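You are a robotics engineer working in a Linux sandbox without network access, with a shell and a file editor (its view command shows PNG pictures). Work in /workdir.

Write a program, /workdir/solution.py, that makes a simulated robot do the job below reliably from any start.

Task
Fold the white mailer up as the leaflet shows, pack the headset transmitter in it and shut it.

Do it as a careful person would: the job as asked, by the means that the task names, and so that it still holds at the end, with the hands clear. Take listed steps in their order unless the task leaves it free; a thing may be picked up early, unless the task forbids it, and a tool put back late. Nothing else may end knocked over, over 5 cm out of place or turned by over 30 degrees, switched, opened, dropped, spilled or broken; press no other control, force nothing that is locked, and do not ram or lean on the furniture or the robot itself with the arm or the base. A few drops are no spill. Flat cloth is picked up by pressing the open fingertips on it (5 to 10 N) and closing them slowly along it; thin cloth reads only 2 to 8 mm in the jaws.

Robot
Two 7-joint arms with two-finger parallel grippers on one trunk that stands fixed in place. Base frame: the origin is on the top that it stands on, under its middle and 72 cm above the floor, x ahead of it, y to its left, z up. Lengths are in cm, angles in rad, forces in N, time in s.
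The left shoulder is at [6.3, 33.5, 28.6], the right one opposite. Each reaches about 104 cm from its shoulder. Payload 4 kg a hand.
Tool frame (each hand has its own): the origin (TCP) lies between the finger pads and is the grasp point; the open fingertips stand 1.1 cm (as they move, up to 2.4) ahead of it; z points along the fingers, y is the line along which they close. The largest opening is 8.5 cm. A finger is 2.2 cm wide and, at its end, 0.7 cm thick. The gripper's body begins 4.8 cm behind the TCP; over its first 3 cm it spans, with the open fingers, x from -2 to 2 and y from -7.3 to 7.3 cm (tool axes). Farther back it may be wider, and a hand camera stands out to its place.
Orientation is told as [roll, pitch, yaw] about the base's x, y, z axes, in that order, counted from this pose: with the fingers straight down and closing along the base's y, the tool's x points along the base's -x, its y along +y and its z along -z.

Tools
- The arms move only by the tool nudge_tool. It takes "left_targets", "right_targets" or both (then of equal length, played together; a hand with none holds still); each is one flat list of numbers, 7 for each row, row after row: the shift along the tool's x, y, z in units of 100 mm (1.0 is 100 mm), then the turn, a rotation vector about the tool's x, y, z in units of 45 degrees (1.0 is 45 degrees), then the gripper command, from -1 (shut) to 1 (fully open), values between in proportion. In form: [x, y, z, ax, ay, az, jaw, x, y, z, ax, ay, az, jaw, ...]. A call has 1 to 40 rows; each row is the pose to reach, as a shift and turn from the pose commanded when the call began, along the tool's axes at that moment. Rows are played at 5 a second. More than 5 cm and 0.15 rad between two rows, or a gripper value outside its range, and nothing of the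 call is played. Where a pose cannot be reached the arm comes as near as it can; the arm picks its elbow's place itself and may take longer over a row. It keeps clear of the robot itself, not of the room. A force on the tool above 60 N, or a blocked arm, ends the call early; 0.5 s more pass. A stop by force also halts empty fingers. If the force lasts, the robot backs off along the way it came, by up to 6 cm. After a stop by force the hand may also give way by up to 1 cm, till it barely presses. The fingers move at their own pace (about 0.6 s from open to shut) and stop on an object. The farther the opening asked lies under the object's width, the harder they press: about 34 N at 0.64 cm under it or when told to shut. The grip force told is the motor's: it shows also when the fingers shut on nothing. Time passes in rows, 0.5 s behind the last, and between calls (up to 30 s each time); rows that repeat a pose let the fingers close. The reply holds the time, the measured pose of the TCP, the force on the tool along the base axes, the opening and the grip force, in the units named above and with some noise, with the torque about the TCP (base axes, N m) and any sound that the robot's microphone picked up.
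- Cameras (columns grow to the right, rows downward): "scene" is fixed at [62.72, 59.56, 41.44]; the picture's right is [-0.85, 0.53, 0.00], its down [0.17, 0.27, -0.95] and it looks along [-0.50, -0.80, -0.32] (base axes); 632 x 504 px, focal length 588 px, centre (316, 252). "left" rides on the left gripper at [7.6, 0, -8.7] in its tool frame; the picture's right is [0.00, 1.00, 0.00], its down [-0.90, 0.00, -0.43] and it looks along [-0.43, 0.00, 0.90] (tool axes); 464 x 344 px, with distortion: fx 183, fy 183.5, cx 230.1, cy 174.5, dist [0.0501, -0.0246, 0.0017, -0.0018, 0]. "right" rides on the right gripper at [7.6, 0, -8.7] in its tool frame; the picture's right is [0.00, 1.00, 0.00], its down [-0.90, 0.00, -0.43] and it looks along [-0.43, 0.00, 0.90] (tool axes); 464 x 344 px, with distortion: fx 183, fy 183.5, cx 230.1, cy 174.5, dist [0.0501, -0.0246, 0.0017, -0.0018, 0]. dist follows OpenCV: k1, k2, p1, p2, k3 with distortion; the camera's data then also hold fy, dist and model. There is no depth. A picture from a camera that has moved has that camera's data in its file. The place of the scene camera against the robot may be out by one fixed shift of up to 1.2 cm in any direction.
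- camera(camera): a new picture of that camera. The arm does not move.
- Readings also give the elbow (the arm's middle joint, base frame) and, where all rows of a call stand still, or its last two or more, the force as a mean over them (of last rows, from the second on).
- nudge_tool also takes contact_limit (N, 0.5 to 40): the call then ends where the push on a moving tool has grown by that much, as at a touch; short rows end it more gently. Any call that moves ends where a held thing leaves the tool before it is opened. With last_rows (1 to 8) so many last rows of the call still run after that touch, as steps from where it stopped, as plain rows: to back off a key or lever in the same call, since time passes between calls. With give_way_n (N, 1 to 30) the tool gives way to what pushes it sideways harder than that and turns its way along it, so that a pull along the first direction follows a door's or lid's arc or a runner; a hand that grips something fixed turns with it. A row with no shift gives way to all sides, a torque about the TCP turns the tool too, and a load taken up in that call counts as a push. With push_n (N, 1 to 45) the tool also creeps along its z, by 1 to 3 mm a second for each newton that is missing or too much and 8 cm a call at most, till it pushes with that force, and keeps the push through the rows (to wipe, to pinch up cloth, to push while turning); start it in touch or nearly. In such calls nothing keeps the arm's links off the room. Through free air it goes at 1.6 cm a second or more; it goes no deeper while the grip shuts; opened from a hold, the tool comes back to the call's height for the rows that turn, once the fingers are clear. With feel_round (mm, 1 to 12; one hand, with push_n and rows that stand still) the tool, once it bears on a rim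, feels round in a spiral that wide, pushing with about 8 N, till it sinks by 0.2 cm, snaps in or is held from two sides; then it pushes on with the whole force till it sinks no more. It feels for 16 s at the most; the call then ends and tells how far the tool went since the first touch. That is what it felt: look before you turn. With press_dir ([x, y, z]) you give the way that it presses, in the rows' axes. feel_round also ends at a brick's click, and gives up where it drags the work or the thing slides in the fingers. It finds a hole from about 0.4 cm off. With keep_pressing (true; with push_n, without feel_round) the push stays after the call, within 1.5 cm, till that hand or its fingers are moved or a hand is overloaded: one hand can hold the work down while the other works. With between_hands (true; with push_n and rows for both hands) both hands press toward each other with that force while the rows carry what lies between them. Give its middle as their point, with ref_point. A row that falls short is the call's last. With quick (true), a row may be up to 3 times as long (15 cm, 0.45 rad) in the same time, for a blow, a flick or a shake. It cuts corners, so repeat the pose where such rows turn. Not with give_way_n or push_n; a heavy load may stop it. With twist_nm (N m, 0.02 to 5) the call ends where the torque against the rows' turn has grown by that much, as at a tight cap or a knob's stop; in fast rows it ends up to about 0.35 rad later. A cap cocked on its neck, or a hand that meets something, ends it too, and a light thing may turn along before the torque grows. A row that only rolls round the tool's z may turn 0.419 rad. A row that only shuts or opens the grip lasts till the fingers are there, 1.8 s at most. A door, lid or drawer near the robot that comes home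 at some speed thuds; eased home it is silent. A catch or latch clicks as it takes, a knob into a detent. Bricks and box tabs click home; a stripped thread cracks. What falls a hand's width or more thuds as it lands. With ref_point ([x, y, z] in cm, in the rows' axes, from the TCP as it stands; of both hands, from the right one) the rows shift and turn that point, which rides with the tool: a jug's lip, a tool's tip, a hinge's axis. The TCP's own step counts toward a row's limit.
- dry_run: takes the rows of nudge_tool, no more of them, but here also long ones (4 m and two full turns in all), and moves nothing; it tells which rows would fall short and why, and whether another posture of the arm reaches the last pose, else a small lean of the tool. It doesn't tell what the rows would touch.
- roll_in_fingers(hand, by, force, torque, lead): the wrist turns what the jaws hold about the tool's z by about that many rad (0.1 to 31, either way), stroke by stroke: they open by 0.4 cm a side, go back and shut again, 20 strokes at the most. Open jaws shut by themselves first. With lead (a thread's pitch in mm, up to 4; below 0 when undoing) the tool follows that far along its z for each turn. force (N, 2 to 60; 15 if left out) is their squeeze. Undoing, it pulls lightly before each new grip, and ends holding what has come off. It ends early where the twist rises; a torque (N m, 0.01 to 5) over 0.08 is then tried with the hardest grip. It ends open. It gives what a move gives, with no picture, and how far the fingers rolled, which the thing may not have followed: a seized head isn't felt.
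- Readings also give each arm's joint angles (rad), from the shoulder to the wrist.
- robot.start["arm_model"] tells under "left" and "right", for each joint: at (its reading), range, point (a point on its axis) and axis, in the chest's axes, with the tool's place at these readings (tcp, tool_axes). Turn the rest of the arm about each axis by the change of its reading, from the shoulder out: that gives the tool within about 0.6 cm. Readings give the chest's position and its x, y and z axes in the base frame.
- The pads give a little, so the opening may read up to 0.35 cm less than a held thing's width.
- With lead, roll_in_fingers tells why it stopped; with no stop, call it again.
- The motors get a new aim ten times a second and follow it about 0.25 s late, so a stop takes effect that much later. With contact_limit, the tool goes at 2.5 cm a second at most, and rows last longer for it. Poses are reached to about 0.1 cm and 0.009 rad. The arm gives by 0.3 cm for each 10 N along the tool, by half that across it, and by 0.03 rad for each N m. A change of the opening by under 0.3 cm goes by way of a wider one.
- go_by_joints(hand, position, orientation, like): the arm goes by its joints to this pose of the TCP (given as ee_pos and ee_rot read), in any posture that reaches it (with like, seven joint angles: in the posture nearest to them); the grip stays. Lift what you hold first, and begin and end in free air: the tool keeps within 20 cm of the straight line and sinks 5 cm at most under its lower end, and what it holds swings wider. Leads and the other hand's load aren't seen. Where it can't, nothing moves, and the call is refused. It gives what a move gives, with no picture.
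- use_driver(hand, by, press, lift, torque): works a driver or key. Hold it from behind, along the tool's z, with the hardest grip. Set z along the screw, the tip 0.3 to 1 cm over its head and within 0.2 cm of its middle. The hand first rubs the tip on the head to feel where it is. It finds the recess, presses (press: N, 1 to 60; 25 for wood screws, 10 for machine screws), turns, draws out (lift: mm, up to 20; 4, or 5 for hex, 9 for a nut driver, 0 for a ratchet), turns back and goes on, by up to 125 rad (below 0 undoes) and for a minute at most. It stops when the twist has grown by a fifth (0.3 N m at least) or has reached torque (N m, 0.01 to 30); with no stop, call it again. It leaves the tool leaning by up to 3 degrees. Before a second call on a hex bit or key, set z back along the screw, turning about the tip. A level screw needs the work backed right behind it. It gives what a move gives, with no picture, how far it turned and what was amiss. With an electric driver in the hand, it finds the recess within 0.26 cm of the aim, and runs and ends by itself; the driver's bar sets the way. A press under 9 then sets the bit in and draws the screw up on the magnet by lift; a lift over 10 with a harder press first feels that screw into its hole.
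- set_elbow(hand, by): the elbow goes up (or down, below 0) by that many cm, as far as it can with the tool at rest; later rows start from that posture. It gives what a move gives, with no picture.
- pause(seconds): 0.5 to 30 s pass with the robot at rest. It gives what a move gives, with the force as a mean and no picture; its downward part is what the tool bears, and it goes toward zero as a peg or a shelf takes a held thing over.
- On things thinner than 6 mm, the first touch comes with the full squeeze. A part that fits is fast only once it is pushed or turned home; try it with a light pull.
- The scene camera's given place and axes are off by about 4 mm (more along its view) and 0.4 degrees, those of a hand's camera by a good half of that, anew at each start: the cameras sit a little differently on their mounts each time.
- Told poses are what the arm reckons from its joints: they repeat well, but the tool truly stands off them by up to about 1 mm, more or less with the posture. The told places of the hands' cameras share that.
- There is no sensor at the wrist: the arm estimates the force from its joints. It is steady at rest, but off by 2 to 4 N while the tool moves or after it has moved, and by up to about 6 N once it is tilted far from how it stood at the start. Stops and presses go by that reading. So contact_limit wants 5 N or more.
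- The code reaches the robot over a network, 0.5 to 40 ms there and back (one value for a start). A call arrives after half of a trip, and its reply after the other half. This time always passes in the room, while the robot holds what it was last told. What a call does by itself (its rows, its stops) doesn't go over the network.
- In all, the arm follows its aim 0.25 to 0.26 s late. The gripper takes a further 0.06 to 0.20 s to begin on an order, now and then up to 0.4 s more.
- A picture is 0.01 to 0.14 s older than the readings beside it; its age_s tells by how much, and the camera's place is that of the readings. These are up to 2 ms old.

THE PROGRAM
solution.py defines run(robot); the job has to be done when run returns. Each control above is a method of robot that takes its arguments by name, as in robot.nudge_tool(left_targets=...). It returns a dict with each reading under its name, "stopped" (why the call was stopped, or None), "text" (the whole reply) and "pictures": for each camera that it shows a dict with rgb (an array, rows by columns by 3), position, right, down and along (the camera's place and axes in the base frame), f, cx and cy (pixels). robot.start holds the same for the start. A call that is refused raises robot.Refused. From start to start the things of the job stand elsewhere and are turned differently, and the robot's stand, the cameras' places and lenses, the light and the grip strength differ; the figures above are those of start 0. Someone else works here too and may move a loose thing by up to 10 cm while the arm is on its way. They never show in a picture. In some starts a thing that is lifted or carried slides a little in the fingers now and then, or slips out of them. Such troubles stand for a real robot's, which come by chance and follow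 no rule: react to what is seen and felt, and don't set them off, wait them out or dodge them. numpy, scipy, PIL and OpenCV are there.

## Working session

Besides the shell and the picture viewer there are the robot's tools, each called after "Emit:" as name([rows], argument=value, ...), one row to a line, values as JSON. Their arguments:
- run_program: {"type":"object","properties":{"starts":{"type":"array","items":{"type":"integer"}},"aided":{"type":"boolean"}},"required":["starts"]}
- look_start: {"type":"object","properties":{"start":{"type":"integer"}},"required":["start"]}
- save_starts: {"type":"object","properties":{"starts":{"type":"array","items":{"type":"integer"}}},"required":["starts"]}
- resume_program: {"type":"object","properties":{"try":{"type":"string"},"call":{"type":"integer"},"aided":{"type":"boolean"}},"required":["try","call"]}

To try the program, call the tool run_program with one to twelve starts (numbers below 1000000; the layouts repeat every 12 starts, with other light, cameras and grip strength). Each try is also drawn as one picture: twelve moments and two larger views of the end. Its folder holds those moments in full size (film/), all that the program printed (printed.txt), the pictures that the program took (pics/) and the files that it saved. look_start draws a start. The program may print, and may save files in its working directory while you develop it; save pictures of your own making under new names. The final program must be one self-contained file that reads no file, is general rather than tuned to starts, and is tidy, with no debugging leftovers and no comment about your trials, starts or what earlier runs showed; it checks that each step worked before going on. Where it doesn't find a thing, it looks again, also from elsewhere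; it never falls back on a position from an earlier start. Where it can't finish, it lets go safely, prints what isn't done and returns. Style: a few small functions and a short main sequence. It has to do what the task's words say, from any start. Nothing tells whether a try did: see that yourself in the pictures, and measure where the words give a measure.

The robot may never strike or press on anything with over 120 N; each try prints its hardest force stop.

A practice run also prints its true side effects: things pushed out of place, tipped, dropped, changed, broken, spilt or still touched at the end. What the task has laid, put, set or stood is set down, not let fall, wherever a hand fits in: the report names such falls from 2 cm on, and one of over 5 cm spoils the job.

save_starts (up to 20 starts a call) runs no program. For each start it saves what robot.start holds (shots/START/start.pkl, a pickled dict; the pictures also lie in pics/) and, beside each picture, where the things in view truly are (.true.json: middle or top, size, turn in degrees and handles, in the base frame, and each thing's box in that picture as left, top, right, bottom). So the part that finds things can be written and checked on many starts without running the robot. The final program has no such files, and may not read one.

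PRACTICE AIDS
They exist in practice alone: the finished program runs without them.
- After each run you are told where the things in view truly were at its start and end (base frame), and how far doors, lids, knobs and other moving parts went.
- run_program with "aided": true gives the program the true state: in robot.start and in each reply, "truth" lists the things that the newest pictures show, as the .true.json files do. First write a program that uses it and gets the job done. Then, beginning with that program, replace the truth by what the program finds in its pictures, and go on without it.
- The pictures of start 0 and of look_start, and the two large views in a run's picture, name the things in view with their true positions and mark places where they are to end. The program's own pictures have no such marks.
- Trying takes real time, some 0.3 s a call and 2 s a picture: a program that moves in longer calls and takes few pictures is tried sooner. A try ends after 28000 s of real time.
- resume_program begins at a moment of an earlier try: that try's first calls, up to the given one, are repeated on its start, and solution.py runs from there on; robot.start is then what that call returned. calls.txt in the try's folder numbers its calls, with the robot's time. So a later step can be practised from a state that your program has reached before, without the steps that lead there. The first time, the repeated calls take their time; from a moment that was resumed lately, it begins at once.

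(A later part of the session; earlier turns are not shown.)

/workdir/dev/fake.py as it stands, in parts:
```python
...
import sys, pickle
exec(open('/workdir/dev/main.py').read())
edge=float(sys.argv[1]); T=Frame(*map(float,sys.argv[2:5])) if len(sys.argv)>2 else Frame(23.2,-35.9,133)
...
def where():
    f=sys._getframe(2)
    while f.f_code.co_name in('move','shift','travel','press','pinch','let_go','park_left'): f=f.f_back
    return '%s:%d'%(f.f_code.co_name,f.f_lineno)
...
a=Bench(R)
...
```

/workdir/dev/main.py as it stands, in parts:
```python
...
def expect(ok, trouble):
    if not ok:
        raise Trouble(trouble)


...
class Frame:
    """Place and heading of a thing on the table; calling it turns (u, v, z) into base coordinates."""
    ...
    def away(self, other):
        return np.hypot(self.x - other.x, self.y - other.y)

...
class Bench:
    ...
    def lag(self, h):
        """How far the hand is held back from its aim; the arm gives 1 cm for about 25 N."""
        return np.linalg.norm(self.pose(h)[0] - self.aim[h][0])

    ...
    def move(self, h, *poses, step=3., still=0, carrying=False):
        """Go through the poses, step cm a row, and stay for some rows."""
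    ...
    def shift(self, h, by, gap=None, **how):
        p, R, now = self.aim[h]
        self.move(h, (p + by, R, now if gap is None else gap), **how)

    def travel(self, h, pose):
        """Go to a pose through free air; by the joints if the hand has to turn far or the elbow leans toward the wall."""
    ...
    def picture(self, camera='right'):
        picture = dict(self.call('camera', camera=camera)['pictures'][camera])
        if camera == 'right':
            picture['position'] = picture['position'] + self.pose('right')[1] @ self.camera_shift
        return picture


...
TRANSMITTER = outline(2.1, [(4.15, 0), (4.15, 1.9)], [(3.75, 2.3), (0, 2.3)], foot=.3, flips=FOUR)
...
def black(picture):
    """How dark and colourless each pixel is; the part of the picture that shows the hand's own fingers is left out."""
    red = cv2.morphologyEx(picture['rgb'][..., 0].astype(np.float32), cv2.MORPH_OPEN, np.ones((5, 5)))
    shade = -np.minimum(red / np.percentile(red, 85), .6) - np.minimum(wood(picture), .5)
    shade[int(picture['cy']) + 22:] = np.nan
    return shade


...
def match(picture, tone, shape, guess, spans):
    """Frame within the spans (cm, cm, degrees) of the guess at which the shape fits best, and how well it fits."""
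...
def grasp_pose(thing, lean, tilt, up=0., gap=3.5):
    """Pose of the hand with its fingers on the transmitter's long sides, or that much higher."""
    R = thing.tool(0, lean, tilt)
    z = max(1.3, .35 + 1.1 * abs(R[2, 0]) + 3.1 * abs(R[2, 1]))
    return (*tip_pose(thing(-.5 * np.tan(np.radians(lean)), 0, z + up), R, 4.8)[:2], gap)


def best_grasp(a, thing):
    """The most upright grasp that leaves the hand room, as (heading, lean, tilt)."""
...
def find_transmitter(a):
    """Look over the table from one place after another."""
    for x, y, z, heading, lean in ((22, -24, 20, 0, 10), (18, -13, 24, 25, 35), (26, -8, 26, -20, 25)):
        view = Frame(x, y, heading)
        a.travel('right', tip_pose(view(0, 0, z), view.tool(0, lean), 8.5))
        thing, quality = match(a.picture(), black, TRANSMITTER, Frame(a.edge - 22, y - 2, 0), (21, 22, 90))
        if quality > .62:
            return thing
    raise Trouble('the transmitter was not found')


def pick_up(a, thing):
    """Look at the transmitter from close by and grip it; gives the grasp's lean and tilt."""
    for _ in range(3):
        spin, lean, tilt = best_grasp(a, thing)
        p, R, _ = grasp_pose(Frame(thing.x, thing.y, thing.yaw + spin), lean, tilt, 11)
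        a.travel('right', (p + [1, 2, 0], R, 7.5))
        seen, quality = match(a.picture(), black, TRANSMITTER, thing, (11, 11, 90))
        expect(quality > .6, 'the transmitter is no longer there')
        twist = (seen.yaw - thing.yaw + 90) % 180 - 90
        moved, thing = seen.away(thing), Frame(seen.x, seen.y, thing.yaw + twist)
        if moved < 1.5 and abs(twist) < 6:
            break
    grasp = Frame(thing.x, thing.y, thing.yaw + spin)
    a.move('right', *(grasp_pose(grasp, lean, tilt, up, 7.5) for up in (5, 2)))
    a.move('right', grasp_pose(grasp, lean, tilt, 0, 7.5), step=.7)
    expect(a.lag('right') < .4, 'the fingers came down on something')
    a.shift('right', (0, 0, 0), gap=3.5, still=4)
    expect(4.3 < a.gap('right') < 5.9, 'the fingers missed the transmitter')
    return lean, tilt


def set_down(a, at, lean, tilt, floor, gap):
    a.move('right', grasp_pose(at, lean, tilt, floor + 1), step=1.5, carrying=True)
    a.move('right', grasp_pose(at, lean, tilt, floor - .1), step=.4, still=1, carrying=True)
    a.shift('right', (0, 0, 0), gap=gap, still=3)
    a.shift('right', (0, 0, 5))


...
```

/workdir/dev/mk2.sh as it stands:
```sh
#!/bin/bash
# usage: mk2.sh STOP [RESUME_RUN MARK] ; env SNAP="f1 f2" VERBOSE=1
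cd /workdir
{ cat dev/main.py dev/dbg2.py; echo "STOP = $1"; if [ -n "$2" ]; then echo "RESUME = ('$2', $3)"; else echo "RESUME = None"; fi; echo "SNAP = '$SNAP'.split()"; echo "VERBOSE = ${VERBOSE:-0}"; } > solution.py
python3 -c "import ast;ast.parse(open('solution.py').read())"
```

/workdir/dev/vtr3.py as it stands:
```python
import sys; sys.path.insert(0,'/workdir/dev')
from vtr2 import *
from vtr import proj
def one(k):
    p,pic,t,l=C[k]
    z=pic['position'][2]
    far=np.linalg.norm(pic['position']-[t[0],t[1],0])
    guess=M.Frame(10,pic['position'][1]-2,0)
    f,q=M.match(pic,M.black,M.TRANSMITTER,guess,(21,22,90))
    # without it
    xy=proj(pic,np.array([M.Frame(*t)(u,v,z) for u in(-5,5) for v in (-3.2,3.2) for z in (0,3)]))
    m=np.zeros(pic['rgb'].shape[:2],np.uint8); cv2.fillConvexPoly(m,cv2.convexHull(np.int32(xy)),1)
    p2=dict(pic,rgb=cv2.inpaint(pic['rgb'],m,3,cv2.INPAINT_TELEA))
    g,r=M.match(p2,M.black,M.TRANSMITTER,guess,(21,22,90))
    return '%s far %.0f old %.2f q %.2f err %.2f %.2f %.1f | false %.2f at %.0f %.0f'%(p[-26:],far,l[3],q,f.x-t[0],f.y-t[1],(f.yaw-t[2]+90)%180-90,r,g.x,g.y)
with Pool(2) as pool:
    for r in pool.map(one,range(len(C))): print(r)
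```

View /tmp/b.png

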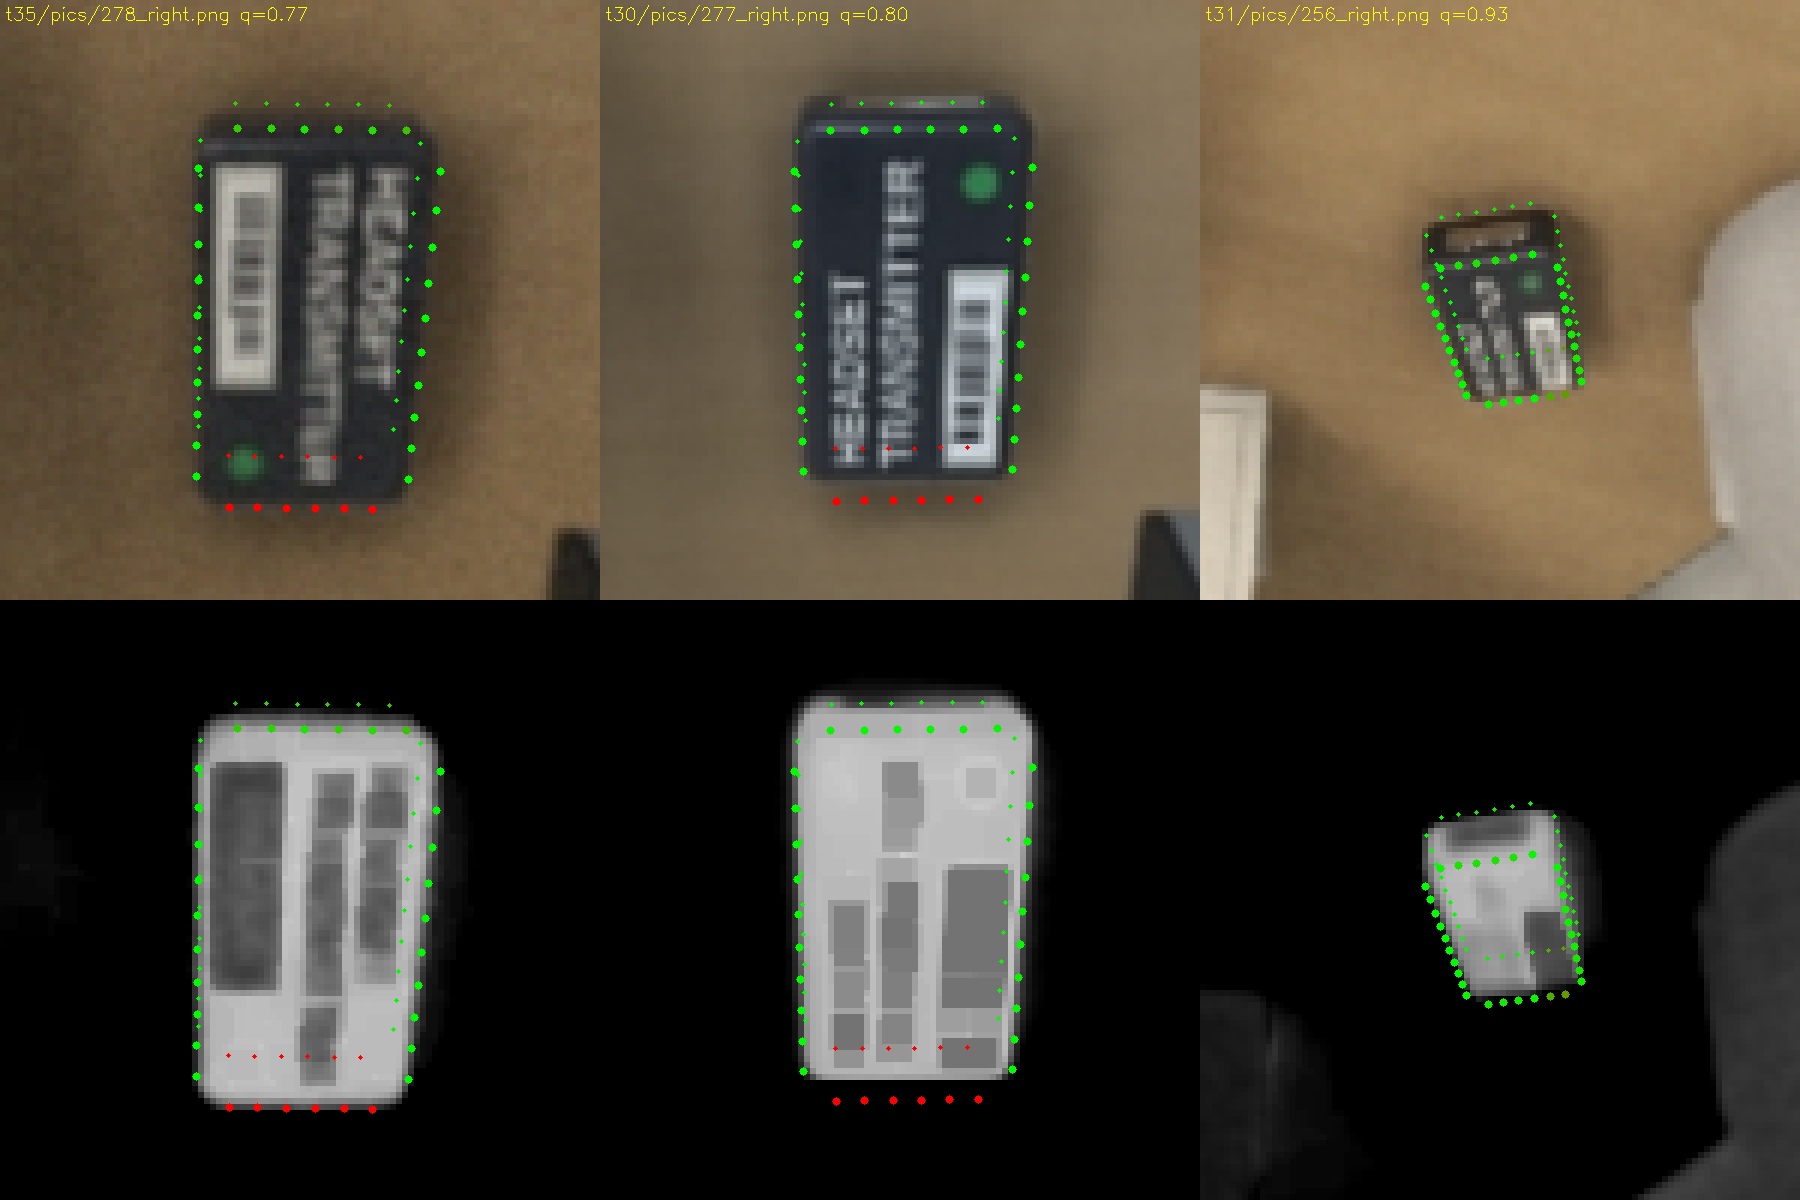

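View /tmp/a.png

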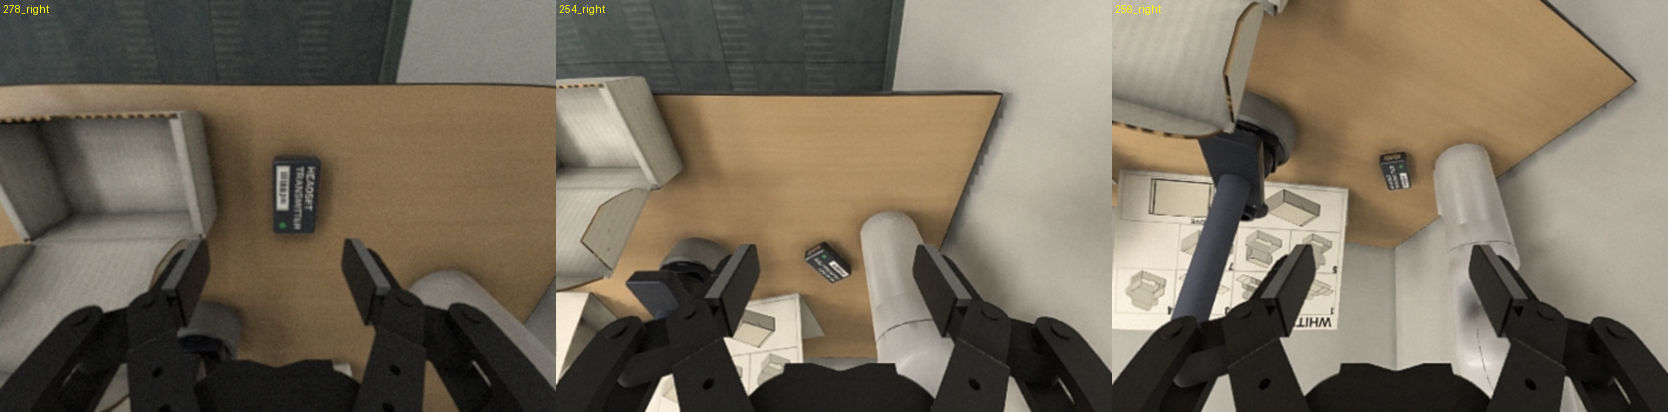

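```bash
cd /workdir && python3 - <<'EOF'
s=open('dev/main.py').read()
old="""    shade[int(picture['cy']) + 22:] = np.nan
    return shade
"""
new="""    down, across = np.indices(red.shape) - np.array([picture['cy'], picture['cx']])[:, None, None]
    return np.where(down < np.where(abs(across) < 45, 110, 22), shade, np.nan)
"""
assert old in s
s=s.replace(old,new).replace("if quality > .62:","if quality > .68:").replace("expect(quality > .6, 'the transmitter is no longer there')","expect(quality > .68, 'the transmitter is no longer there')")
open('dev/main.py','w').write(s)
EOF
python3 dev/vtr3.py | awk '{print $1,$7,$9,$10,$11,$14,$16,$17}' | sort -k2 -n | head -8; python3 dev/vtr3.py | awk '{print $1,$7,$14,$16,$17}' | sort -k3 -n | tail -4; cat dev/fake.py | head -70
```

```text
start31/pics/254_right.png 0.91 0.10 -0.08 -0.4 0.51 29 -26
start31/pics/258_right.png 0.91 -0.10 -0.21 -0.1 0.27 3 -32
start31/pics/256_right.png 0.93 0.05 -0.02 0.0 0.56 -3 -1
start24/pics/259_right.png 0.94 -0.05 -0.04 0.0 0.30 8 -34
start26/pics/260_right.png 0.94 0.15 -0.00 0.1 0.28 8 -32
start26/pics/275_right.png 0.94 0.15 0.03 0.1 0.27 8 -32
start26/pics/291_right.png 0.94 0.15 0.05 0.1 0.28 8 -32
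start30/pics/267_right.png 0.94 0.01 0.07 0.0 0.46 8 -32
start30/pics/265_right.png 0.98 0.49 8 -32
start31/pics/269_right.png 0.96 0.50 29 -15
start31/pics/254_right.png 0.91 0.51 29 -26
start31/pics/256_right.png 0.93 0.56 -3 -1
"""kinematic dry run: wrist distance, hand-hand clearance, row limits"""
import sys, pickle
exec(open('/workdir/dev/main.py').read())
edge=float(sys.argv[1]); T=Frame(*map(float,sys.argv[2:5])) if len(sys.argv)>2 else Frame(23.2,-35.9,133)
st=pickle.load(open('/workdir/shots/0/start.pkl','rb'))
class R:
    start=st; Refused=KeyError
rec={}; TIME=[0]
FINE=np.r_[BALLS,[[0,0,0,1.3],[0,2.8,-3,2],[0,-2.8,-3,2],[0,0,-7,3.8],[0,0,-13,4.6],[0,0,-24,4.6]]]
def where():
    f=sys._getframe(2)
    while f.f_code.co_name in('move','shift','travel','press','pinch','let_go','park_left'): f=f.f_back
    return '%s:%d'%(f.f_code.co_name,f.f_lineno)
def move(s,h,*poses,step=3.,still=0,carrying=False):
    path=s.path(h,poses+poses[-1:]*still,step); TIME[0]+=len(path)/5+.5; w=(cur,where(),h)
    o='left' if h=='right' else 'right'; po,Ro,_=s.aim[o]; co=po+FINE[:,:3]@Ro.T
    for p,Q,g in path:
        c=p+FINE[:,:3]@Q.T
        hh=(np.linalg.norm(c[:,None]-co[None],axis=2)-FINE[:,3][:,None]-FINE[:,3][None]).min()
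        mast=min(min(np.linalg.norm(c[i]-[-.2*z,0,z])-1.8-FINE[i,3] for z in range(0,80,3)) for i in range(len(c)))
        v=np.array([np.linalg.norm(p-31*Q[:,2]-SHOULDER[h]),hh,mast,3.05-abs(posture(h,p,Q)[6]),(c[:,1]-FINE[:,3]).min()+47.5])
        rec[w]=np.minimum(rec.get(w,v),v)
    s.aim[h]=path[-1]
Bench.move=move
def call(s,n,**k):
    TIME[0]+=k.get('seconds',3 if n=='go_by_joints' else 0); s.clicks+=1
    if n=='go_by_joints': print('   swing',cur,k['hand'],np.round(k['position'],1),np.round(k['like'],1)); s.now[k['hand']+'_joint angles']=k['like']
    return {'stopped':None}
Bench.call=call; Bench.picture=lambda s,c=None:None
Bench.pose=lambda s,h,p0=Bench.pose:(s.aim[h][:2] if hasattr(s,'aim') else p0(s,h))
expect=lambda *a:None; shows=lambda *a:0; true_up_camera=lambda a:find_mailer(a,BLANK,180)
P=[0]
def packed(a,b): return False
def match(p,t,shape,guess,spans):
    if shape is TABLE_CORNER: return Frame(edge,-47.5,0),1
    if shape is TRANSMITTER: return (T if spans[0]>20 else guess),1
    if shape is BLANK and a.box.x==edge-12: return Frame(17.4,-9.5,5),1
    return Frame(a.box.x,a.box.y,-1 if shape is BLANK else a.box.yaw),1
a=Bench(R)
for k,s in enumerate(STEPS):
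    cur=k; s[1](a,*s[2:]); print(k,s[0],round(TIME[0]))
np.set_printoptions(precision=1,suppress=True)
print('wrist hands mast q7 wall')
for w,v in rec.items():
    if (v<[26,1.5,3,.5,2]).any(): print(w,v)
```

```bash
cd /workdir && python3 - <<'EOF'
s=open('dev/main.py').read()
old=s[s.index("def pick_up(a, thing):"):s.index("def set_down(")]
new='''def pick_up(a, thing):
    """Come down on the transmitter, looking at it again on the way, and grip it; gives the grasp's lean and tilt."""
    def hand(up):
        return grasp_pose(Frame(thing.x, thing.y, thing.yaw + spin), lean, tilt, up, 7.5)
    for _ in range(3):
        spin, lean, tilt = best_grasp(a, thing)
        p, R, gap = hand(11)
        a.travel('right', (p + [1, 2, 0], R, gap))
        seen, quality = match(a.picture(), black, TRANSMITTER, thing, (11, 11, 90))
        expect(quality > .7, 'the transmitter is no longer there')
        twist = (seen.yaw - thing.yaw + 90) % 180 - 90
        moved, thing = seen.away(thing), Frame(seen.x, seen.y, thing.yaw + twist)
        if moved < 1.5 and abs(twist) < 6:
            break
    a.move('right', hand(5), hand(2.5), still=1)
    seen, quality = match(a.picture(), black, TRANSMITTER, thing, (4, 4, 20))
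    expect(quality > .5 and seen.away(thing) < .9, 'the transmitter was moved')
    a.move('right', hand(0), step=.7)
    expect(a.lag('right') < .4, 'the fingers came down on something')
    a.shift('right', (0, 0, 0), gap=3.5, still=4)
    expect(4.3 < a.gap('right') < 5.9, 'the fingers missed the transmitter')
    return lean, tilt


'''
s=s.replace(old,new).replace("if quality > .68:","if quality > .7:")
open('dev/main.py','w').write(s)
EOF
python3 dev/fake.py 31.5 17.6 -33.8 -89 | tail -22; dev/mk2.sh 12; cp dev/main.py dev/bak/main_034.py
```

```text
11 shut the lid 513
wrist hands mast q7 wall
(1, 'find_mailer:306', 'right') [33.9 14.5 16.6 -0.  -0.2]
(6, 'fold_ear:454', 'left') [30.8  0.1 27.6  2.7 56.7]
(6, 'fold_ear:457', 'left') [30.8  0.8 28.9  2.7 57.7]
(6, 'roll_flap:502', 'left') [32.1 -0.3 30.   2.5 56.4]
(6, 'roll_flap:505', 'left') [32.1  1.  30.6  2.5 57.9]
(6, 'seat_tabs:512', 'left') [32.   1.1 30.5  2.5 57.9]
(6, 'seat_tabs:514', 'left') [32.   1.1 30.5  2.5 57.9]
(6, 'seat_tabs:515', 'left') [31.8  1.1 30.3  2.5 57.9]
(6, 'seat_tabs:518', 'left') [31.8  1.1 30.4  2.5 57.9]
(6, 'seat_tabs:519', 'left') [32.   1.1 30.5  2.5 57.9]
(6, 'seat_tabs:523', 'left') [32.4  1.3 30.2  2.5 57.7]
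(9, 'crease_tuck:617', 'left') [32.7  1.4 15.8  2.1 46.9]
(11, 'close_lid:641', 'left') [29.4  1.5 15.   2.2 45.7]
(11, 'close_lid:643', 'left') [28.9  0.1 15.7  2.2 45.7]
(11, 'close_lid:645', 'left') [28.2  1.1 21.1  2.3 45.7]
(11, 'close_lid:646', 'left') [29.9  1.4 21.4  2.2 45.9]
(11, 'close_lid:649', 'left') [27.1  0.3 20.2  2.2 45.9]
(11, 'close_lid:651', 'left') [27.2  0.4 20.3  2.3 45.9]
(11, 'close_lid:652', 'left') [28.7  0.4 20.9  2.3 45.9]
(11, 'shut:661', 'right') [31.9 25.2 13.4 -0.1 29. ]
```

Emit:
run_program(starts=[36,37,38,39,40,41,42,43,44,45,46,47], aided=false)

```text
start 36: the program ran to its end; ended at 531 s after 273 calls; force stops 0; side effects: none; picture: runs/034_start36/film.png
truly, at the start (base frame, cm): white mailer middle [21.2, -1.5, 0.2], turned 98.0 degrees; headset transmitter middle [23.2, -35.9, 1.2], turned 133.0 degrees; white mailer inside top [20.9, -1.5, 0.3], turned 98.0 degrees; white mailer front wall middle [28.9, -0.4, 0.2], turned to 0.0 degrees (shut 90.0, open 0.0); white mailer left front ear middle [30.3, -10.6, 0.2], turned to -0.0 degrees (shut 90.0, open 0.0); white mailer right front ear middle [27.4, 9.8, 0.2], turned to -0.0 degrees (shut 90.0, open 0.0); white mailer left outer wall middle [22.8, -12.3, 0.2], turned to -0.0 degrees (shut 90.0, open 0.0); white mailer left wall top middle [23.2, -15.1, 0.2], turned to 0.0 degrees (shut 90.0, open 0.0); white mailer left inner wall middle [23.6, -17.9, 0.2], turned to 0.0 degrees (shut 90.0, open 0.0); white mailer right outer wall middle [19.7, 9.3, 0.2], turned to -0.0 degrees (shut 90.0, open 0.0); white mailer right wall top middle [19.3, 12.2, 0.2], turned to 0.0 degrees (shut 90.0, open 0.0); white mailer back wall middle [13.5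, -2.6, 0.2], turned to -0.0 degrees (shut 90.0, open 0.0); white mailer left back ear middle [15.1, -12.7, 0.2], turned to 0.0 degrees (shut 90.0, open 0.0); white mailer right inner wall middle [18.9, 15.0, 0.2], turned to 0.0 degrees (shut 90.0, open 0.0); white mailer right back ear middle [12.2, 7.6, 0.2], turned to 0.0 degrees (shut 90.0, open 0.0); white mailer lid middle [6.0, -3.6, 0.2], turned to -0.0 degrees (shut 90.0, open 0.0)
truly, at the end (base frame, cm): white mailer middle [24.2, 5.1, 0.2], turned 90.0 degrees; headset transmitter middle [24.6, 5.1, 1.5], turned -90.0 degrees; white mailer inside top [23.8, 5.1, 0.3], turned 90.0 degrees; white mailer lid middle [24.2, 5.1, 5.0], turned to 91.1 degrees (shut 90.0, open 0.0); white mailer back wall middle [19.0, 5.0, 2.7], turned to 91.5 degrees (shut 90.0, open 0.0); white mailer right wall top middle [24.2, 13.1, 5.2], turned to 92.5 degrees (shut 90.0, open 0.0); white mailer left wall top middle [24.2, -3.0, 5.3], turned to 89.7 degrees (shut 90.0, open 0.0); white mailer right lid wing middle [24.2, 12.3, 3.2], turned to 88.7 degrees (shut 90.0, open 0.0); white mailer left lid wing middle [24.2, -2.2, 3.2], turned to 88.7 degrees (shut 90.0, open 0.0); white mailer right inner wall middle [24.2, 12.7, 2.7], turned to 86.7 degrees (shut 90.0, open 0.0); white mailer left inner wall middle [24.2, -2.6, 2.8], turned to 89.5 degrees (shut 90.0, open 0.0); white mailer tuck flap middle [29.2, 5.1, 2.6], turned to 88.4 degrees (shut 90.0, open 0.0); white mailer left back ear middle [21.3, -3.0, 2.5], turned to 89.5 degrees (shut 90.0, open 0.0); white mailer front wall middle [29.5, 5.1, 2.7], turned to 88.9 degrees (shut 90.0, open 0.0); white mailer right outer wall middle [24.2, 13.4, 2.7], turned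 to 89.5 degrees (shut 90.0, open 0.0); white mailer left outer wall middle [24.2, -3.3, 2.7], turned to 89.4 degrees (shut 90.0, open 0.0)
truly, parts that move: white mailer front wall turns from 90 (shut) to 0 (open) degrees: 0 at the start, 0 to 151.6 on the way, 88.9 at the end; white mailer left front ear turns from 90 (shut) to 0 (open) degrees: -0 at the start, -48.2 to 165.6 on the way, 89.6 at the end; white mailer right front ear turns from 90 (shut) to 0 (open) degrees: -0 at the start, -48.2 to 167.2 on the way, 89.4 at the end; white mailer left outer wall turns from 90 (shut) to 0 (open) degrees: -0 at the start, -0.1 to 90.6 on the way, 89.4 at the end; white mailer left wall top turns from 90 (shut) to 0 (open) degrees: 0 at the start, 0 to 99 on the way, 89.7 at the end; white mailer left inner wall turns from 90 (shut) to 0 (open) degrees: 0 at the start, 0 to 110 on the way, 89.5 at the end; white mailer right outer wall turns from 90 (shut) to 0 (open) degrees: -0 at the start, -0.1 to 90.7 on the way, 89.5 at the end; white mailer right wall top turns from 90 (shut) to 0 (open) degrees: 0 at the start, -0.7 to 99 on the way, 92.5 at the end

start 37: the program ran to its end; ended at 525 s after 271 calls; force stops 0; side effects: none; picture: runs/034_start37/film.png
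truly, at the start (base frame, cm): white mailer middle [17.0, 0.8, 0.2], turned 96.0 degrees; headset transmitter middle [17.5, -33.5, 1.2], turned -142.0 degrees; white mailer inside top [16.6, 0.7, 0.3], turned 96.0 degrees; white mailer front wall middle [24.7, 1.7, 0.2], turned to 0.0 degrees (shut 90.0, open 0.0); white mailer left front ear middle [25.7, -8.6, 0.2], turned to -0.0 degrees (shut 90.0, open 0.0); white mailer right front ear middle [23.4, 11.8, 0.2], turned to -0.0 degrees (shut 90.0, open 0.0); white mailer left outer wall middle [18.2, -10.0, 0.2], turned to -0.0 degrees (shut 90.0, open 0.0); white mailer left wall top middle [18.5, -12.9, 0.2], turned to 0.0 degrees (shut 90.0, open 0.0); white mailer right outer wall middle [15.7, 11.6, 0.2], turned to -0.0 degrees (shut 90.0, open 0.0); white mailer left inner wall middle [18.8, -15.7, 0.2], turned to 0.0 degrees (shut 90.0, open 0.0); white mailer right wall top middle [15.4, 14.5, 0.2], turned to 0.0 degrees (shut 90.0, open 0.0); white mailer right inner wall middle [15.1, 17.3, 0.2], turned to 0.0 degrees (shut 90.0, open 0.0); white mailer back wall middle [9.2, -0.1, 0.2], turned to -0.0 degrees (shut 90.0, open 0.0); white mailer left back ear middle [10.5, -10.3, 0.2], turned to 0.0 degrees (shut 90.0, open 0.0)
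truly, at the end (base frame, cm): white mailer inside top [23.8, 5.2, 0.3], turned 90.0 degrees; white mailer lid middle [24.2, 5.2, 5.0], turned to 91.1 degrees (shut 90.0, open 0.0); white mailer back wall middle [19.0, 5.2, 2.7], turned to 91.5 degrees (shut 90.0, open 0.0); white mailer left wall top middle [24.2, -2.8, 5.3], turned to 91.0 degrees (shut 90.0, open 0.0); white mailer right wall top middle [24.3, 13.2, 5.2], turned to 92.7 degrees (shut 90.0, open 0.0); white mailer left lid wing middle [24.2, -2.1, 3.2], turned to 88.7 degrees (shut 90.0, open 0.0); white mailer right lid wing middle [24.2, 12.4, 3.2], turned to 89.5 degrees (shut 90.0, open 0.0); white mailer left inner wall middle [24.2, -2.5, 2.7], turned to 88.2 degrees (shut 90.0, open 0.0); white mailer tuck flap middle [29.2, 5.2, 2.6], turned to 88.4 degrees (shut 90.0, open 0.0); white mailer right inner wall middle [24.3, 12.8, 2.7], turned to 86.5 degrees (shut 90.0, open 0.0); white mailer front wall middle [29.5, 5.2, 2.7], turned to 88.9 degrees (shut 90.0, open 0.0); white mailer left outer wall middle [24.2, -3.2, 2.7], turned to 89.4 degrees (shut 90.0, open 0.0); white mailer right outer wall middle [24.3, 13.5, 2.7], turned to 89.5 degrees (shut 90.0, open 0.0); white mailer left front ear middle [27.2, -2.8, 2.6], turned to 89.4 degrees (shut 90.0, open 0.0); white mailer right front ear middle [27.3, 13.2, 2.6], turned to 89.4 degrees (shut 90.0, open 0.0)
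truly, parts that move: white mailer front wall turns from 90 (shut) to 0 (open) degrees: 0 at the start, 0 to 151.7 on the way, 88.9 at the end; white mailer left front ear turns from 90 (shut) to 0 (open) degrees: -0 at the start, -48.4 to 161.3 on the way, 89.4 at the end; white mailer right front ear turns from 90 (shut) to 0 (open) degrees: -0 at the start, -48.4 to 167.8 on the way, 89.4 at the end; white mailer left outer wall turns from 90 (shut) to 0 (open) degrees: -0 at the start, -0 to 90.6 on the way, 89.4 at the end; white mailer left wall top turns from 90 (shut) to 0 (open) degrees: 0 at the start, 0 to 99 on the way, 91 at the end; white mailer right outer wall turns from 90 (shut) to 0 (open) degrees: -0 at the start, -0.1 to 90.7 on the way, 89.5 at the end; white mailer left inner wall turns from 90 (shut) to 0 (open) degrees: 0 at the start, 0 to 108.6 on the way, 88.2 at the end; white mailer right wall top turns from 90 (shut) to 0 (open) degrees: 0 at the start, -0.6 to 99 on the way, 92.7 at the end

start 38: the program ran to its end; ended at 550 s after 284 calls; force stops 0; side effects: none; picture: runs/034_start38/film.png
truly, at the start (base frame, cm): white mailer middle [14.5, -3.6, 0.2], turned 67.0 degrees; headset transmitter middle [17.6, -33.8, 1.2], turned -89.0 degrees; white mailer inside top [14.2, -3.5, 0.3], turned 67.0 degrees; white mailer left front ear middle [17.7, -16.1, 0.2], turned to -0.0 degrees (shut 90.0, open 0.0); white mailer left inner wall middle [8.2, -19.0, 0.2], turned to 0.0 degrees (shut 90.0, open 0.0); white mailer left wall top middle [9.2, -16.4, 0.2], turned to 0.0 degrees (shut 90.0, open 0.0); white mailer left outer wall middle [10.4, -13.7, 0.2], turned to -0.0 degrees (shut 90.0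, open 0.0); white mailer front wall middle [21.7, -6.6, 0.2], turned to 0.0 degrees (shut 90.0, open 0.0); white mailer right front ear middle [25.6, 2.9, 0.2], turned to -0.0 degrees (shut 90.0, open 0.0); white mailer left back ear middle [3.5, -10.2, 0.2], turned to 0.0 degrees (shut 90.0, open 0.0)
truly, at the end (base frame, cm): white mailer lid middle [24.4, 5.2, 5.0], turned to 91.1 degrees (shut 90.0, open 0.0); white mailer back wall middle [19.3, 5.1, 2.7], turned to 91.5 degrees (shut 90.0, open 0.0); white mailer right wall top middle [24.4, 13.2, 5.2], turned to 94.2 degrees (shut 90.0, open 0.0); white mailer left wall top middle [24.6, -2.9, 5.3], turned to 89.0 degrees (shut 90.0, open 0.0); white mailer right lid wing middle [24.4, 12.4, 3.2], turned to 88.7 degrees (shut 90.0, open 0.0); white mailer left lid wing middle [24.6, -2.0, 3.2], turned to 90.2 degrees (shut 90.0, open 0.0); white mailer right inner wall middle [24.4, 12.8, 2.7], turned to 85.0 degrees (shut 90.0, open 0.0); white mailer left inner wall middle [24.6, -2.5, 2.8], turned to 90.2 degrees (shut 90.0, open 0.0); white mailer front wall middle [29.8, 5.2, 2.7], turned to 88.9 degrees (shut 90.0, open 0.0); white mailer right outer wall middle [24.4, 13.5, 2.7], turned to 89.5 degrees (shut 90.0, open 0.0); white mailer left outer wall middle [24.6, -3.2, 2.7], turned to 89.4 degrees (shut 90.0, open 0.0); cap electrode middle [16.8, 41.8, 1.8], turned 90.0 degrees; cap electrode middle [12.0, 41.8, 1.8], turned 90.0 degrees; leaflet middle [-21.9, -3.1, 13.3], turned 78.0 degrees
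truly, parts that move: white mailer left front ear turns from 90 (shut) to 0 (open) degrees: -0 at the start, -49.8 to 164.9 on the way, 89.4 at the end; white mailer left inner wall turns from 90 (shut) to 0 (open) degrees: 0 at the start, 0 to 110.4 on the way, 90.2 at the end; white mailer left wall top turns from 90 (shut) to 0 (open) degrees: 0 at the start, 0 to 99.2 on the way, 89 at the end; white mailer left outer wall turns from 90 (shut) to 0 (open) degrees: -0 at the start, -0 to 90.6 on the way, 89.4 at the end; white mailer front wall turns from 90 (shut) to 0 (open) degrees: 0 at the start, 0 to 152.1 on the way, 88.9 at the end; white mailer right front ear turns from 90 (shut) to 0 (open) degrees: -0 at the start, -49.8 to 170 on the way, 89.4 at the end; white mailer left back ear turns from 90 (shut) to 0 (open) degrees: 0 at the start, -43.3 to 161 on the way, 89.4 at the end; white mailer right inner wall turns from 90 (shut) to 0 (open) degrees: 0 at the start, 0 to 108.7 on the way, 85 at the end

start 39: the program ran to its end; ended at 545 s after 280 calls; force stops 0; side effects: none; picture: runs/034_start39/film.png
truly, at the start (base frame, cm): white mailer middle [16.2, -5.4, 0.2], turned 100.0 degrees; headset transmitter middle [20.7, -36.7, 1.2], turned -54.0 degrees; white mailer inside top [15.8, -5.5, 0.3], turned 100.0 degrees; white mailer front wall middle [23.8, -4.1, 0.2], turned to 0.0 degrees (shut 90.0, open 0.0); white mailer left front ear middle [25.5, -14.2, 0.2], turned to -0.0 degrees (shut 90.0, open 0.0); white mailer right front ear middle [22.0, 6.0, 0.2], turned to -0.0 degrees (shut 90.0, open 0.0); white mailer left outer wall middle [18.1, -16.1, 0.2], turned to -0.0 degrees (shut 90.0, open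 0.0); white mailer right outer wall middle [14.3, 5.3, 0.2], turned to -0.0 degrees (shut 90.0, open 0.0); white mailer left wall top middle [18.6, -19.0, 0.2], turned to 0.0 degrees (shut 90.0, open 0.0); white mailer right wall top middle [13.8, 8.2, 0.2], turned to 0.0 degrees (shut 90.0, open 0.0); white mailer left inner wall middle [19.0, -21.8, 0.2], turned to 0.0 degrees (shut 90.0, open 0.0); white mailer right inner wall middle [13.3, 11.0, 0.2], turned to 0.0 degrees (shut 90.0, open 0.0); white mailer back wall middle [8.5, -6.7, 0.2], turned to -0.0 degrees (shut 90.0, open 0.0); white mailer left back ear middle [10.4, -16.8, 0.2], turned to 0.0 degrees (shut 90.0, open 0.0); white mailer right back ear middle [6.9, 3.4, 0.2], turned to 0.0 degrees (shut 90.0, open 0.0); white mailer lid middle [1.0, -8.1, 0.2], turned to -0.0 degrees (shut 90.0, open 0.0)
truly, at the end (base frame, cm): white mailer middle [24.4, 5.1, 0.2], turned 90.0 degrees; headset transmitter middle [24.8, 5.3, 1.5], turned 90.0 degrees; white mailer inside top [24.0, 5.1, 0.3], turned 90.0 degrees; white mailer lid middle [24.4, 5.1, 5.0], turned to 91.1 degrees (shut 90.0, open 0.0); white mailer back wall middle [19.2, 5.1, 2.7], turned to 91.5 degrees (shut 90.0, open 0.0); white mailer right wall top middle [24.4, 13.1, 5.2], turned to 92.3 degrees (shut 90.0, open 0.0); white mailer left wall top middle [24.4, -2.9, 5.3], turned to 90.8 degrees (shut 90.0, open 0.0); white mailer right lid wing middle [24.4, 12.3, 3.2], turned to 88.7 degrees (shut 90.0, open 0.0); white mailer left lid wing middle [24.4, -2.1, 3.2], turned to 89.2 degrees (shut 90.0, open 0.0); white mailer right inner wall middle [24.4, 12.7, 2.7], turned to 86.9 degrees (shut 90.0, open 0.0); white mailer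 left inner wall middle [24.4, -2.5, 2.7], turned to 88.4 degrees (shut 90.0, open 0.0); white mailer front wall middle [29.7, 5.1, 2.7], turned to 88.9 degrees (shut 90.0, open 0.0); white mailer right outer wall middle [24.4, 13.4, 2.7], turned to 89.4 degrees (shut 90.0, open 0.0); white mailer left outer wall middle [24.4, -3.3, 2.7], turned to 89.5 degrees (shut 90.0, open 0.0); white mailer right front ear middle [27.4, 13.1, 2.6], turned to 89.4 degrees (shut 90.0, open 0.0); white mailer left front ear middle [27.4, -2.9, 2.6], turned to 89.8 degrees (shut 90.0, open 0.0)
truly, parts that move: white mailer front wall turns from 90 (shut) to 0 (open) degrees: 0 at the start, 0 to 152.4 on the way, 88.9 at the end; white mailer left front ear turns from 90 (shut) to 0 (open) degrees: -0 at the start, -51.1 to 165.4 on the way, 89.8 at the end; white mailer right front ear turns from 90 (shut) to 0 (open) degrees: -0 at the start, -51.1 to 171.5 on the way, 89.4 at the end; white mailer left outer wall turns from 90 (shut) to 0 (open) degrees: -0 at the start, -0 to 90.6 on the way, 89.5 at the end; white mailer right outer wall turns from 90 (shut) to 0 (open) degrees: -0 at the start, -0 to 90.7 on the way, 89.4 at the end; white mailer left wall top turns from 90 (shut) to 0 (open) degrees: 0 at the start, 0 to 98.9 on the way, 90.8 at the end; white mailer right wall top turns from 90 (shut) to 0 (open) degrees: 0 at the start, -0.6 to 98.9 on the way, 92.3 at the end; white mailer left inner wall turns from 90 (shut) to 0 (open) degrees: 0 at the start, 0 to 109.8 on the way, 88.4 at the end

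start 40: the program ran to its end; ended at 552 s after 294 calls; force stops 0; side effects: none; picture: runs/034_start40/film.png
truly, at the start (base frame, cm): white mailer middle [19.5, -6.4, 0.2], turned 114.0 degrees; headset transmitter middle [21.3, -31.1, 1.2], turned 177.0 degrees; white mailer inside top [19.1, -6.5, 0.3], turned 114.0 degrees; white mailer left front ear middle [30.7, -12.6, 0.2], turned to -0.0 degrees (shut 90.0, open 0.0); white mailer front wall middle [26.5, -3.2, 0.2], turned to 0.0 degrees (shut 90.0, open 0.0); white mailer left outer wall middle [23.9, -16.3, 0.2], turned to -0.0 degrees (shut 90.0, open 0.0); white mailer left wall top middle [25.1, -18.9, 0.2], turned to 0.0 degrees (shut 90.0, open 0.0); white mailer right front ear middle [22.2, 6.1, 0.2], turned to -0.0 degrees (shut 90.0, open 0.0); white mailer left inner wall middle [26.3, -21.5, 0.2], turned to 0.0 degrees (shut 90.0, open 0.0); white mailer right outer wall middle [15.0, 3.6, 0.2], turned to -0.0 degrees (shut 90.0, open 0.0); white mailer left back ear middle [16.7, -18.9, 0.2], turned to 0.0 degrees (shut 90.0, open 0.0); white mailer back wall middle [12.3, -9.6, 0.2], turned to -0.0 degrees (shut 90.0, open 0.0); white mailer right wall top middle [13.8, 6.2, 0.2], turned to 0.0 degrees (shut 90.0, open 0.0); white mailer right inner wall middle [12.6, 8.8, 0.2], turned to 0.0 degrees (shut 90.0, open 0.0); white mailer right back ear middle [8.3, -0.2, 0.2], turned to 0.0 degrees (shut 90.0, open 0.0); white mailer left lid wing middle [9.0, -21.0, 0.2], turned to 0.0 degrees (shut 90.0, open 0.0)
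truly, at the end (base frame, cm): white mailer middle [24.0, 5.2, 0.2], turned 90.0 degrees; headset transmitter middle [24.4, 5.1, 1.5], turned -90.0 degrees; white mailer inside top [23.6, 5.2, 0.3], turned 90.0 degrees; white mailer lid middle [24.0, 5.2, 5.0], turned to 91.1 degrees (shut 90.0, open 0.0); white mailer back wall middle [18.9, 5.2, 2.7], turned to 91.5 degrees (shut 90.0, open 0.0); white mailer left wall top middle [24.1, -2.8, 5.3], turned to 86.3 degrees (shut 90.0, open 0.0); white mailer right wall top middle [24.0, 13.2, 5.2], turned to 92.7 degrees (shut 90.0, open 0.0); white mailer left lid wing middle [24.1, -2.0, 3.2], turned to 88.7 degrees (shut 90.0, open 0.0); white mailer right lid wing middle [24.0, 12.4, 3.2], turned to 89.2 degrees (shut 90.0, open 0.0); white mailer left inner wall middle [24.1, -2.5, 2.8], turned to 92.9 degrees (shut 90.0, open 0.0); white mailer left back ear middle [21.1, -2.8, 2.5], turned to 89.5 degrees (shut 90.0, open 0.0); white mailer tuck flap middle [29.0, 5.2, 2.6], turned to 88.4 degrees (shut 90.0, open 0.0); white mailer right inner wall middle [24.0, 12.8, 2.7], turned to 86.5 degrees (shut 90.0, open 0.0); white mailer front wall middle [29.3, 5.2, 2.7], turned to 88.9 degrees (shut 90.0, open 0.0); white mailer left outer wall middle [24.1, -3.2, 2.7], turned to 89.4 degrees (shut 90.0, open 0.0); white mailer right outer wall middle [24.0, 13.5, 2.7], turned to 89.5 degrees (shut 90.0, open 0.0)
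truly, parts that move: white mailer left front ear turns from 90 (shut) to 0 (open) degrees: -0 at the start, -47.9 to 161.2 on the way, 89.4 at the end; white mailer front wall turns from 90 (shut) to 0 (open) degrees: 0 at the start, 0 to 151.6 on the way, 88.9 at the end; white mailer left outer wall turns from 90 (shut) to 0 (open) degrees: -0 at the start, -0.1 to 90.6 on the way, 89.4 at the end; white mailer left wall top turns from 90 (shut) to 0 (open) degrees: 0 at the start, 0 to 97.1 on the way, 86.3 at the end; white mailer right front ear turns from 90 (shut) to 0 (open) degrees: -0 at the start, -47.9 to 168.6 on the way, 89.4 at the end; white mailer left inner wall turns from 90 (shut) to 0 (open) degrees: 0 at the start, 0 to 110.2 on the way, 92.9 at the end; white mailer right outer wall turns from 90 (shut) to 0 (open) degrees: -0 at the start, -0.1 to 90.7 on the way, 89.5 at the end; white mailer left back ear turns from 90 (shut) to 0 (open) degrees: 0 at the start, -47.8 to 160.4 on the way, 89.5 at the end

start 41: the program ran to its end; ended at 538 s after 279 calls; force stops 0; side effects: none; picture: runs/034_start41/film.png
truly, at the start (base frame, cm): white mailer middle [17.4, -9.5, 0.2], turned 95.0 degrees; headset transmitter middle [16.7, -32.1, 1.2], turned -180.0 degrees; white mailer inside top [17.0, -9.5, 0.3], turned 95.0 degrees; white mailer left inner wall middle [19.0, -26.0, 0.2], turned to 0.0 degrees (shut 90.0, open 0.0); white mailer left front ear middle [26.0, -19.0, 0.2], turned to -0.0 degrees (shut 90.0, open 0.0); white mailer left wall top middle [18.7, -23.2, 0.2], turned to 0.0 degrees (shut 90.0, open 0.0); white mailer left outer wall middle [18.5, -20.4, 0.2], turned to -0.0 degrees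 (shut 90.0, open 0.0); white mailer left back ear middle [10.8, -20.4, 0.2], turned to 0.0 degrees (shut 90.0, open 0.0); white mailer front wall middle [25.1, -8.8, 0.2], turned to 0.0 degrees (shut 90.0, open 0.0); white mailer right front ear middle [24.1, 1.4, 0.2], turned to -0.0 degrees (shut 90.0, open 0.0); white mailer left lid wing middle [2.8, -20.0, 0.2], turned to 0.0 degrees (shut 90.0, open 0.0); white mailer back wall middle [9.6, -10.2, 0.2], turned to -0.0 degrees (shut 90.0, open 0.0)
truly, at the end (base frame, cm): white mailer middle [24.4, 5.0, 0.2], turned 90.0 degrees; white mailer lid middle [24.4, 5.0, 5.0], turned to 91.1 degrees (shut 90.0, open 0.0); white mailer back wall middle [19.2, 5.0, 2.7], turned to 91.5 degrees (shut 90.0, open 0.0); white mailer right wall top middle [24.4, 13.1, 5.2], turned to 92.7 degrees (shut 90.0, open 0.0); white mailer left wall top middle [24.4, -3.0, 5.3], turned to 90.0 degrees (shut 90.0, open 0.0); white mailer right lid wing middle [24.3, 12.3, 3.2], turned to 88.7 degrees (shut 90.0, open 0.0); white mailer left lid wing middle [24.4, -2.2, 3.2], turned to 88.8 degrees (shut 90.0, open 0.0); white mailer right inner wall middle [24.4, 12.7, 2.7], turned to 86.5 degrees (shut 90.0, open 0.0); white mailer tuck flap middle [29.4, 5.1, 2.6], turned to 88.4 degrees (shut 90.0, open 0.0); white mailer left inner wall middle [24.4, -2.6, 2.8], turned to 89.2 degrees (shut 90.0, open 0.0); white mailer front wall middle [29.7, 5.1, 2.7], turned to 88.9 degrees (shut 90.0, open 0.0); white mailer right outer wall middle [24.4, 13.4, 2.7], turned to 89.5 degrees (shut 90.0, open 0.0); white mailer left outer wall middle [24.4, -3.3, 2.7], turned to 89.4 degrees (shut 90.0, open 0.0); white mailer right front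 ear middle [27.4, 13.1, 2.6], turned to 89.4 degrees (shut 90.0, open 0.0)
truly, parts that move: white mailer left inner wall turns from 90 (shut) to 0 (open) degrees: 0 at the start, 0 to 109.4 on the way, 89.2 at the end; white mailer left front ear turns from 90 (shut) to 0 (open) degrees: -0 at the start, -50 to 163.1 on the way, 89.4 at the end; white mailer left wall top turns from 90 (shut) to 0 (open) degrees: 0 at the start, 0 to 99 on the way, 90 at the end; white mailer left outer wall turns from 90 (shut) to 0 (open) degrees: -0 at the start, -0 to 90.6 on the way, 89.4 at the end; white mailer left back ear turns from 90 (shut) to 0 (open) degrees: 0 at the start, -47.4 to 161.7 on the way, 89.4 at the end; white mailer front wall turns from 90 (shut) to 0 (open) degrees: 0 at the start, 0 to 152.1 on the way, 88.9 at the end; white mailer right front ear turns from 90 (shut) to 0 (open) degrees: -0 at the start, -50 to 172 on the way, 89.4 at the end; white mailer left lid wing turns from 90 (shut) to 0 (open) degrees: 0 at the start, 0 to 154 on the way, 88.8 at the end

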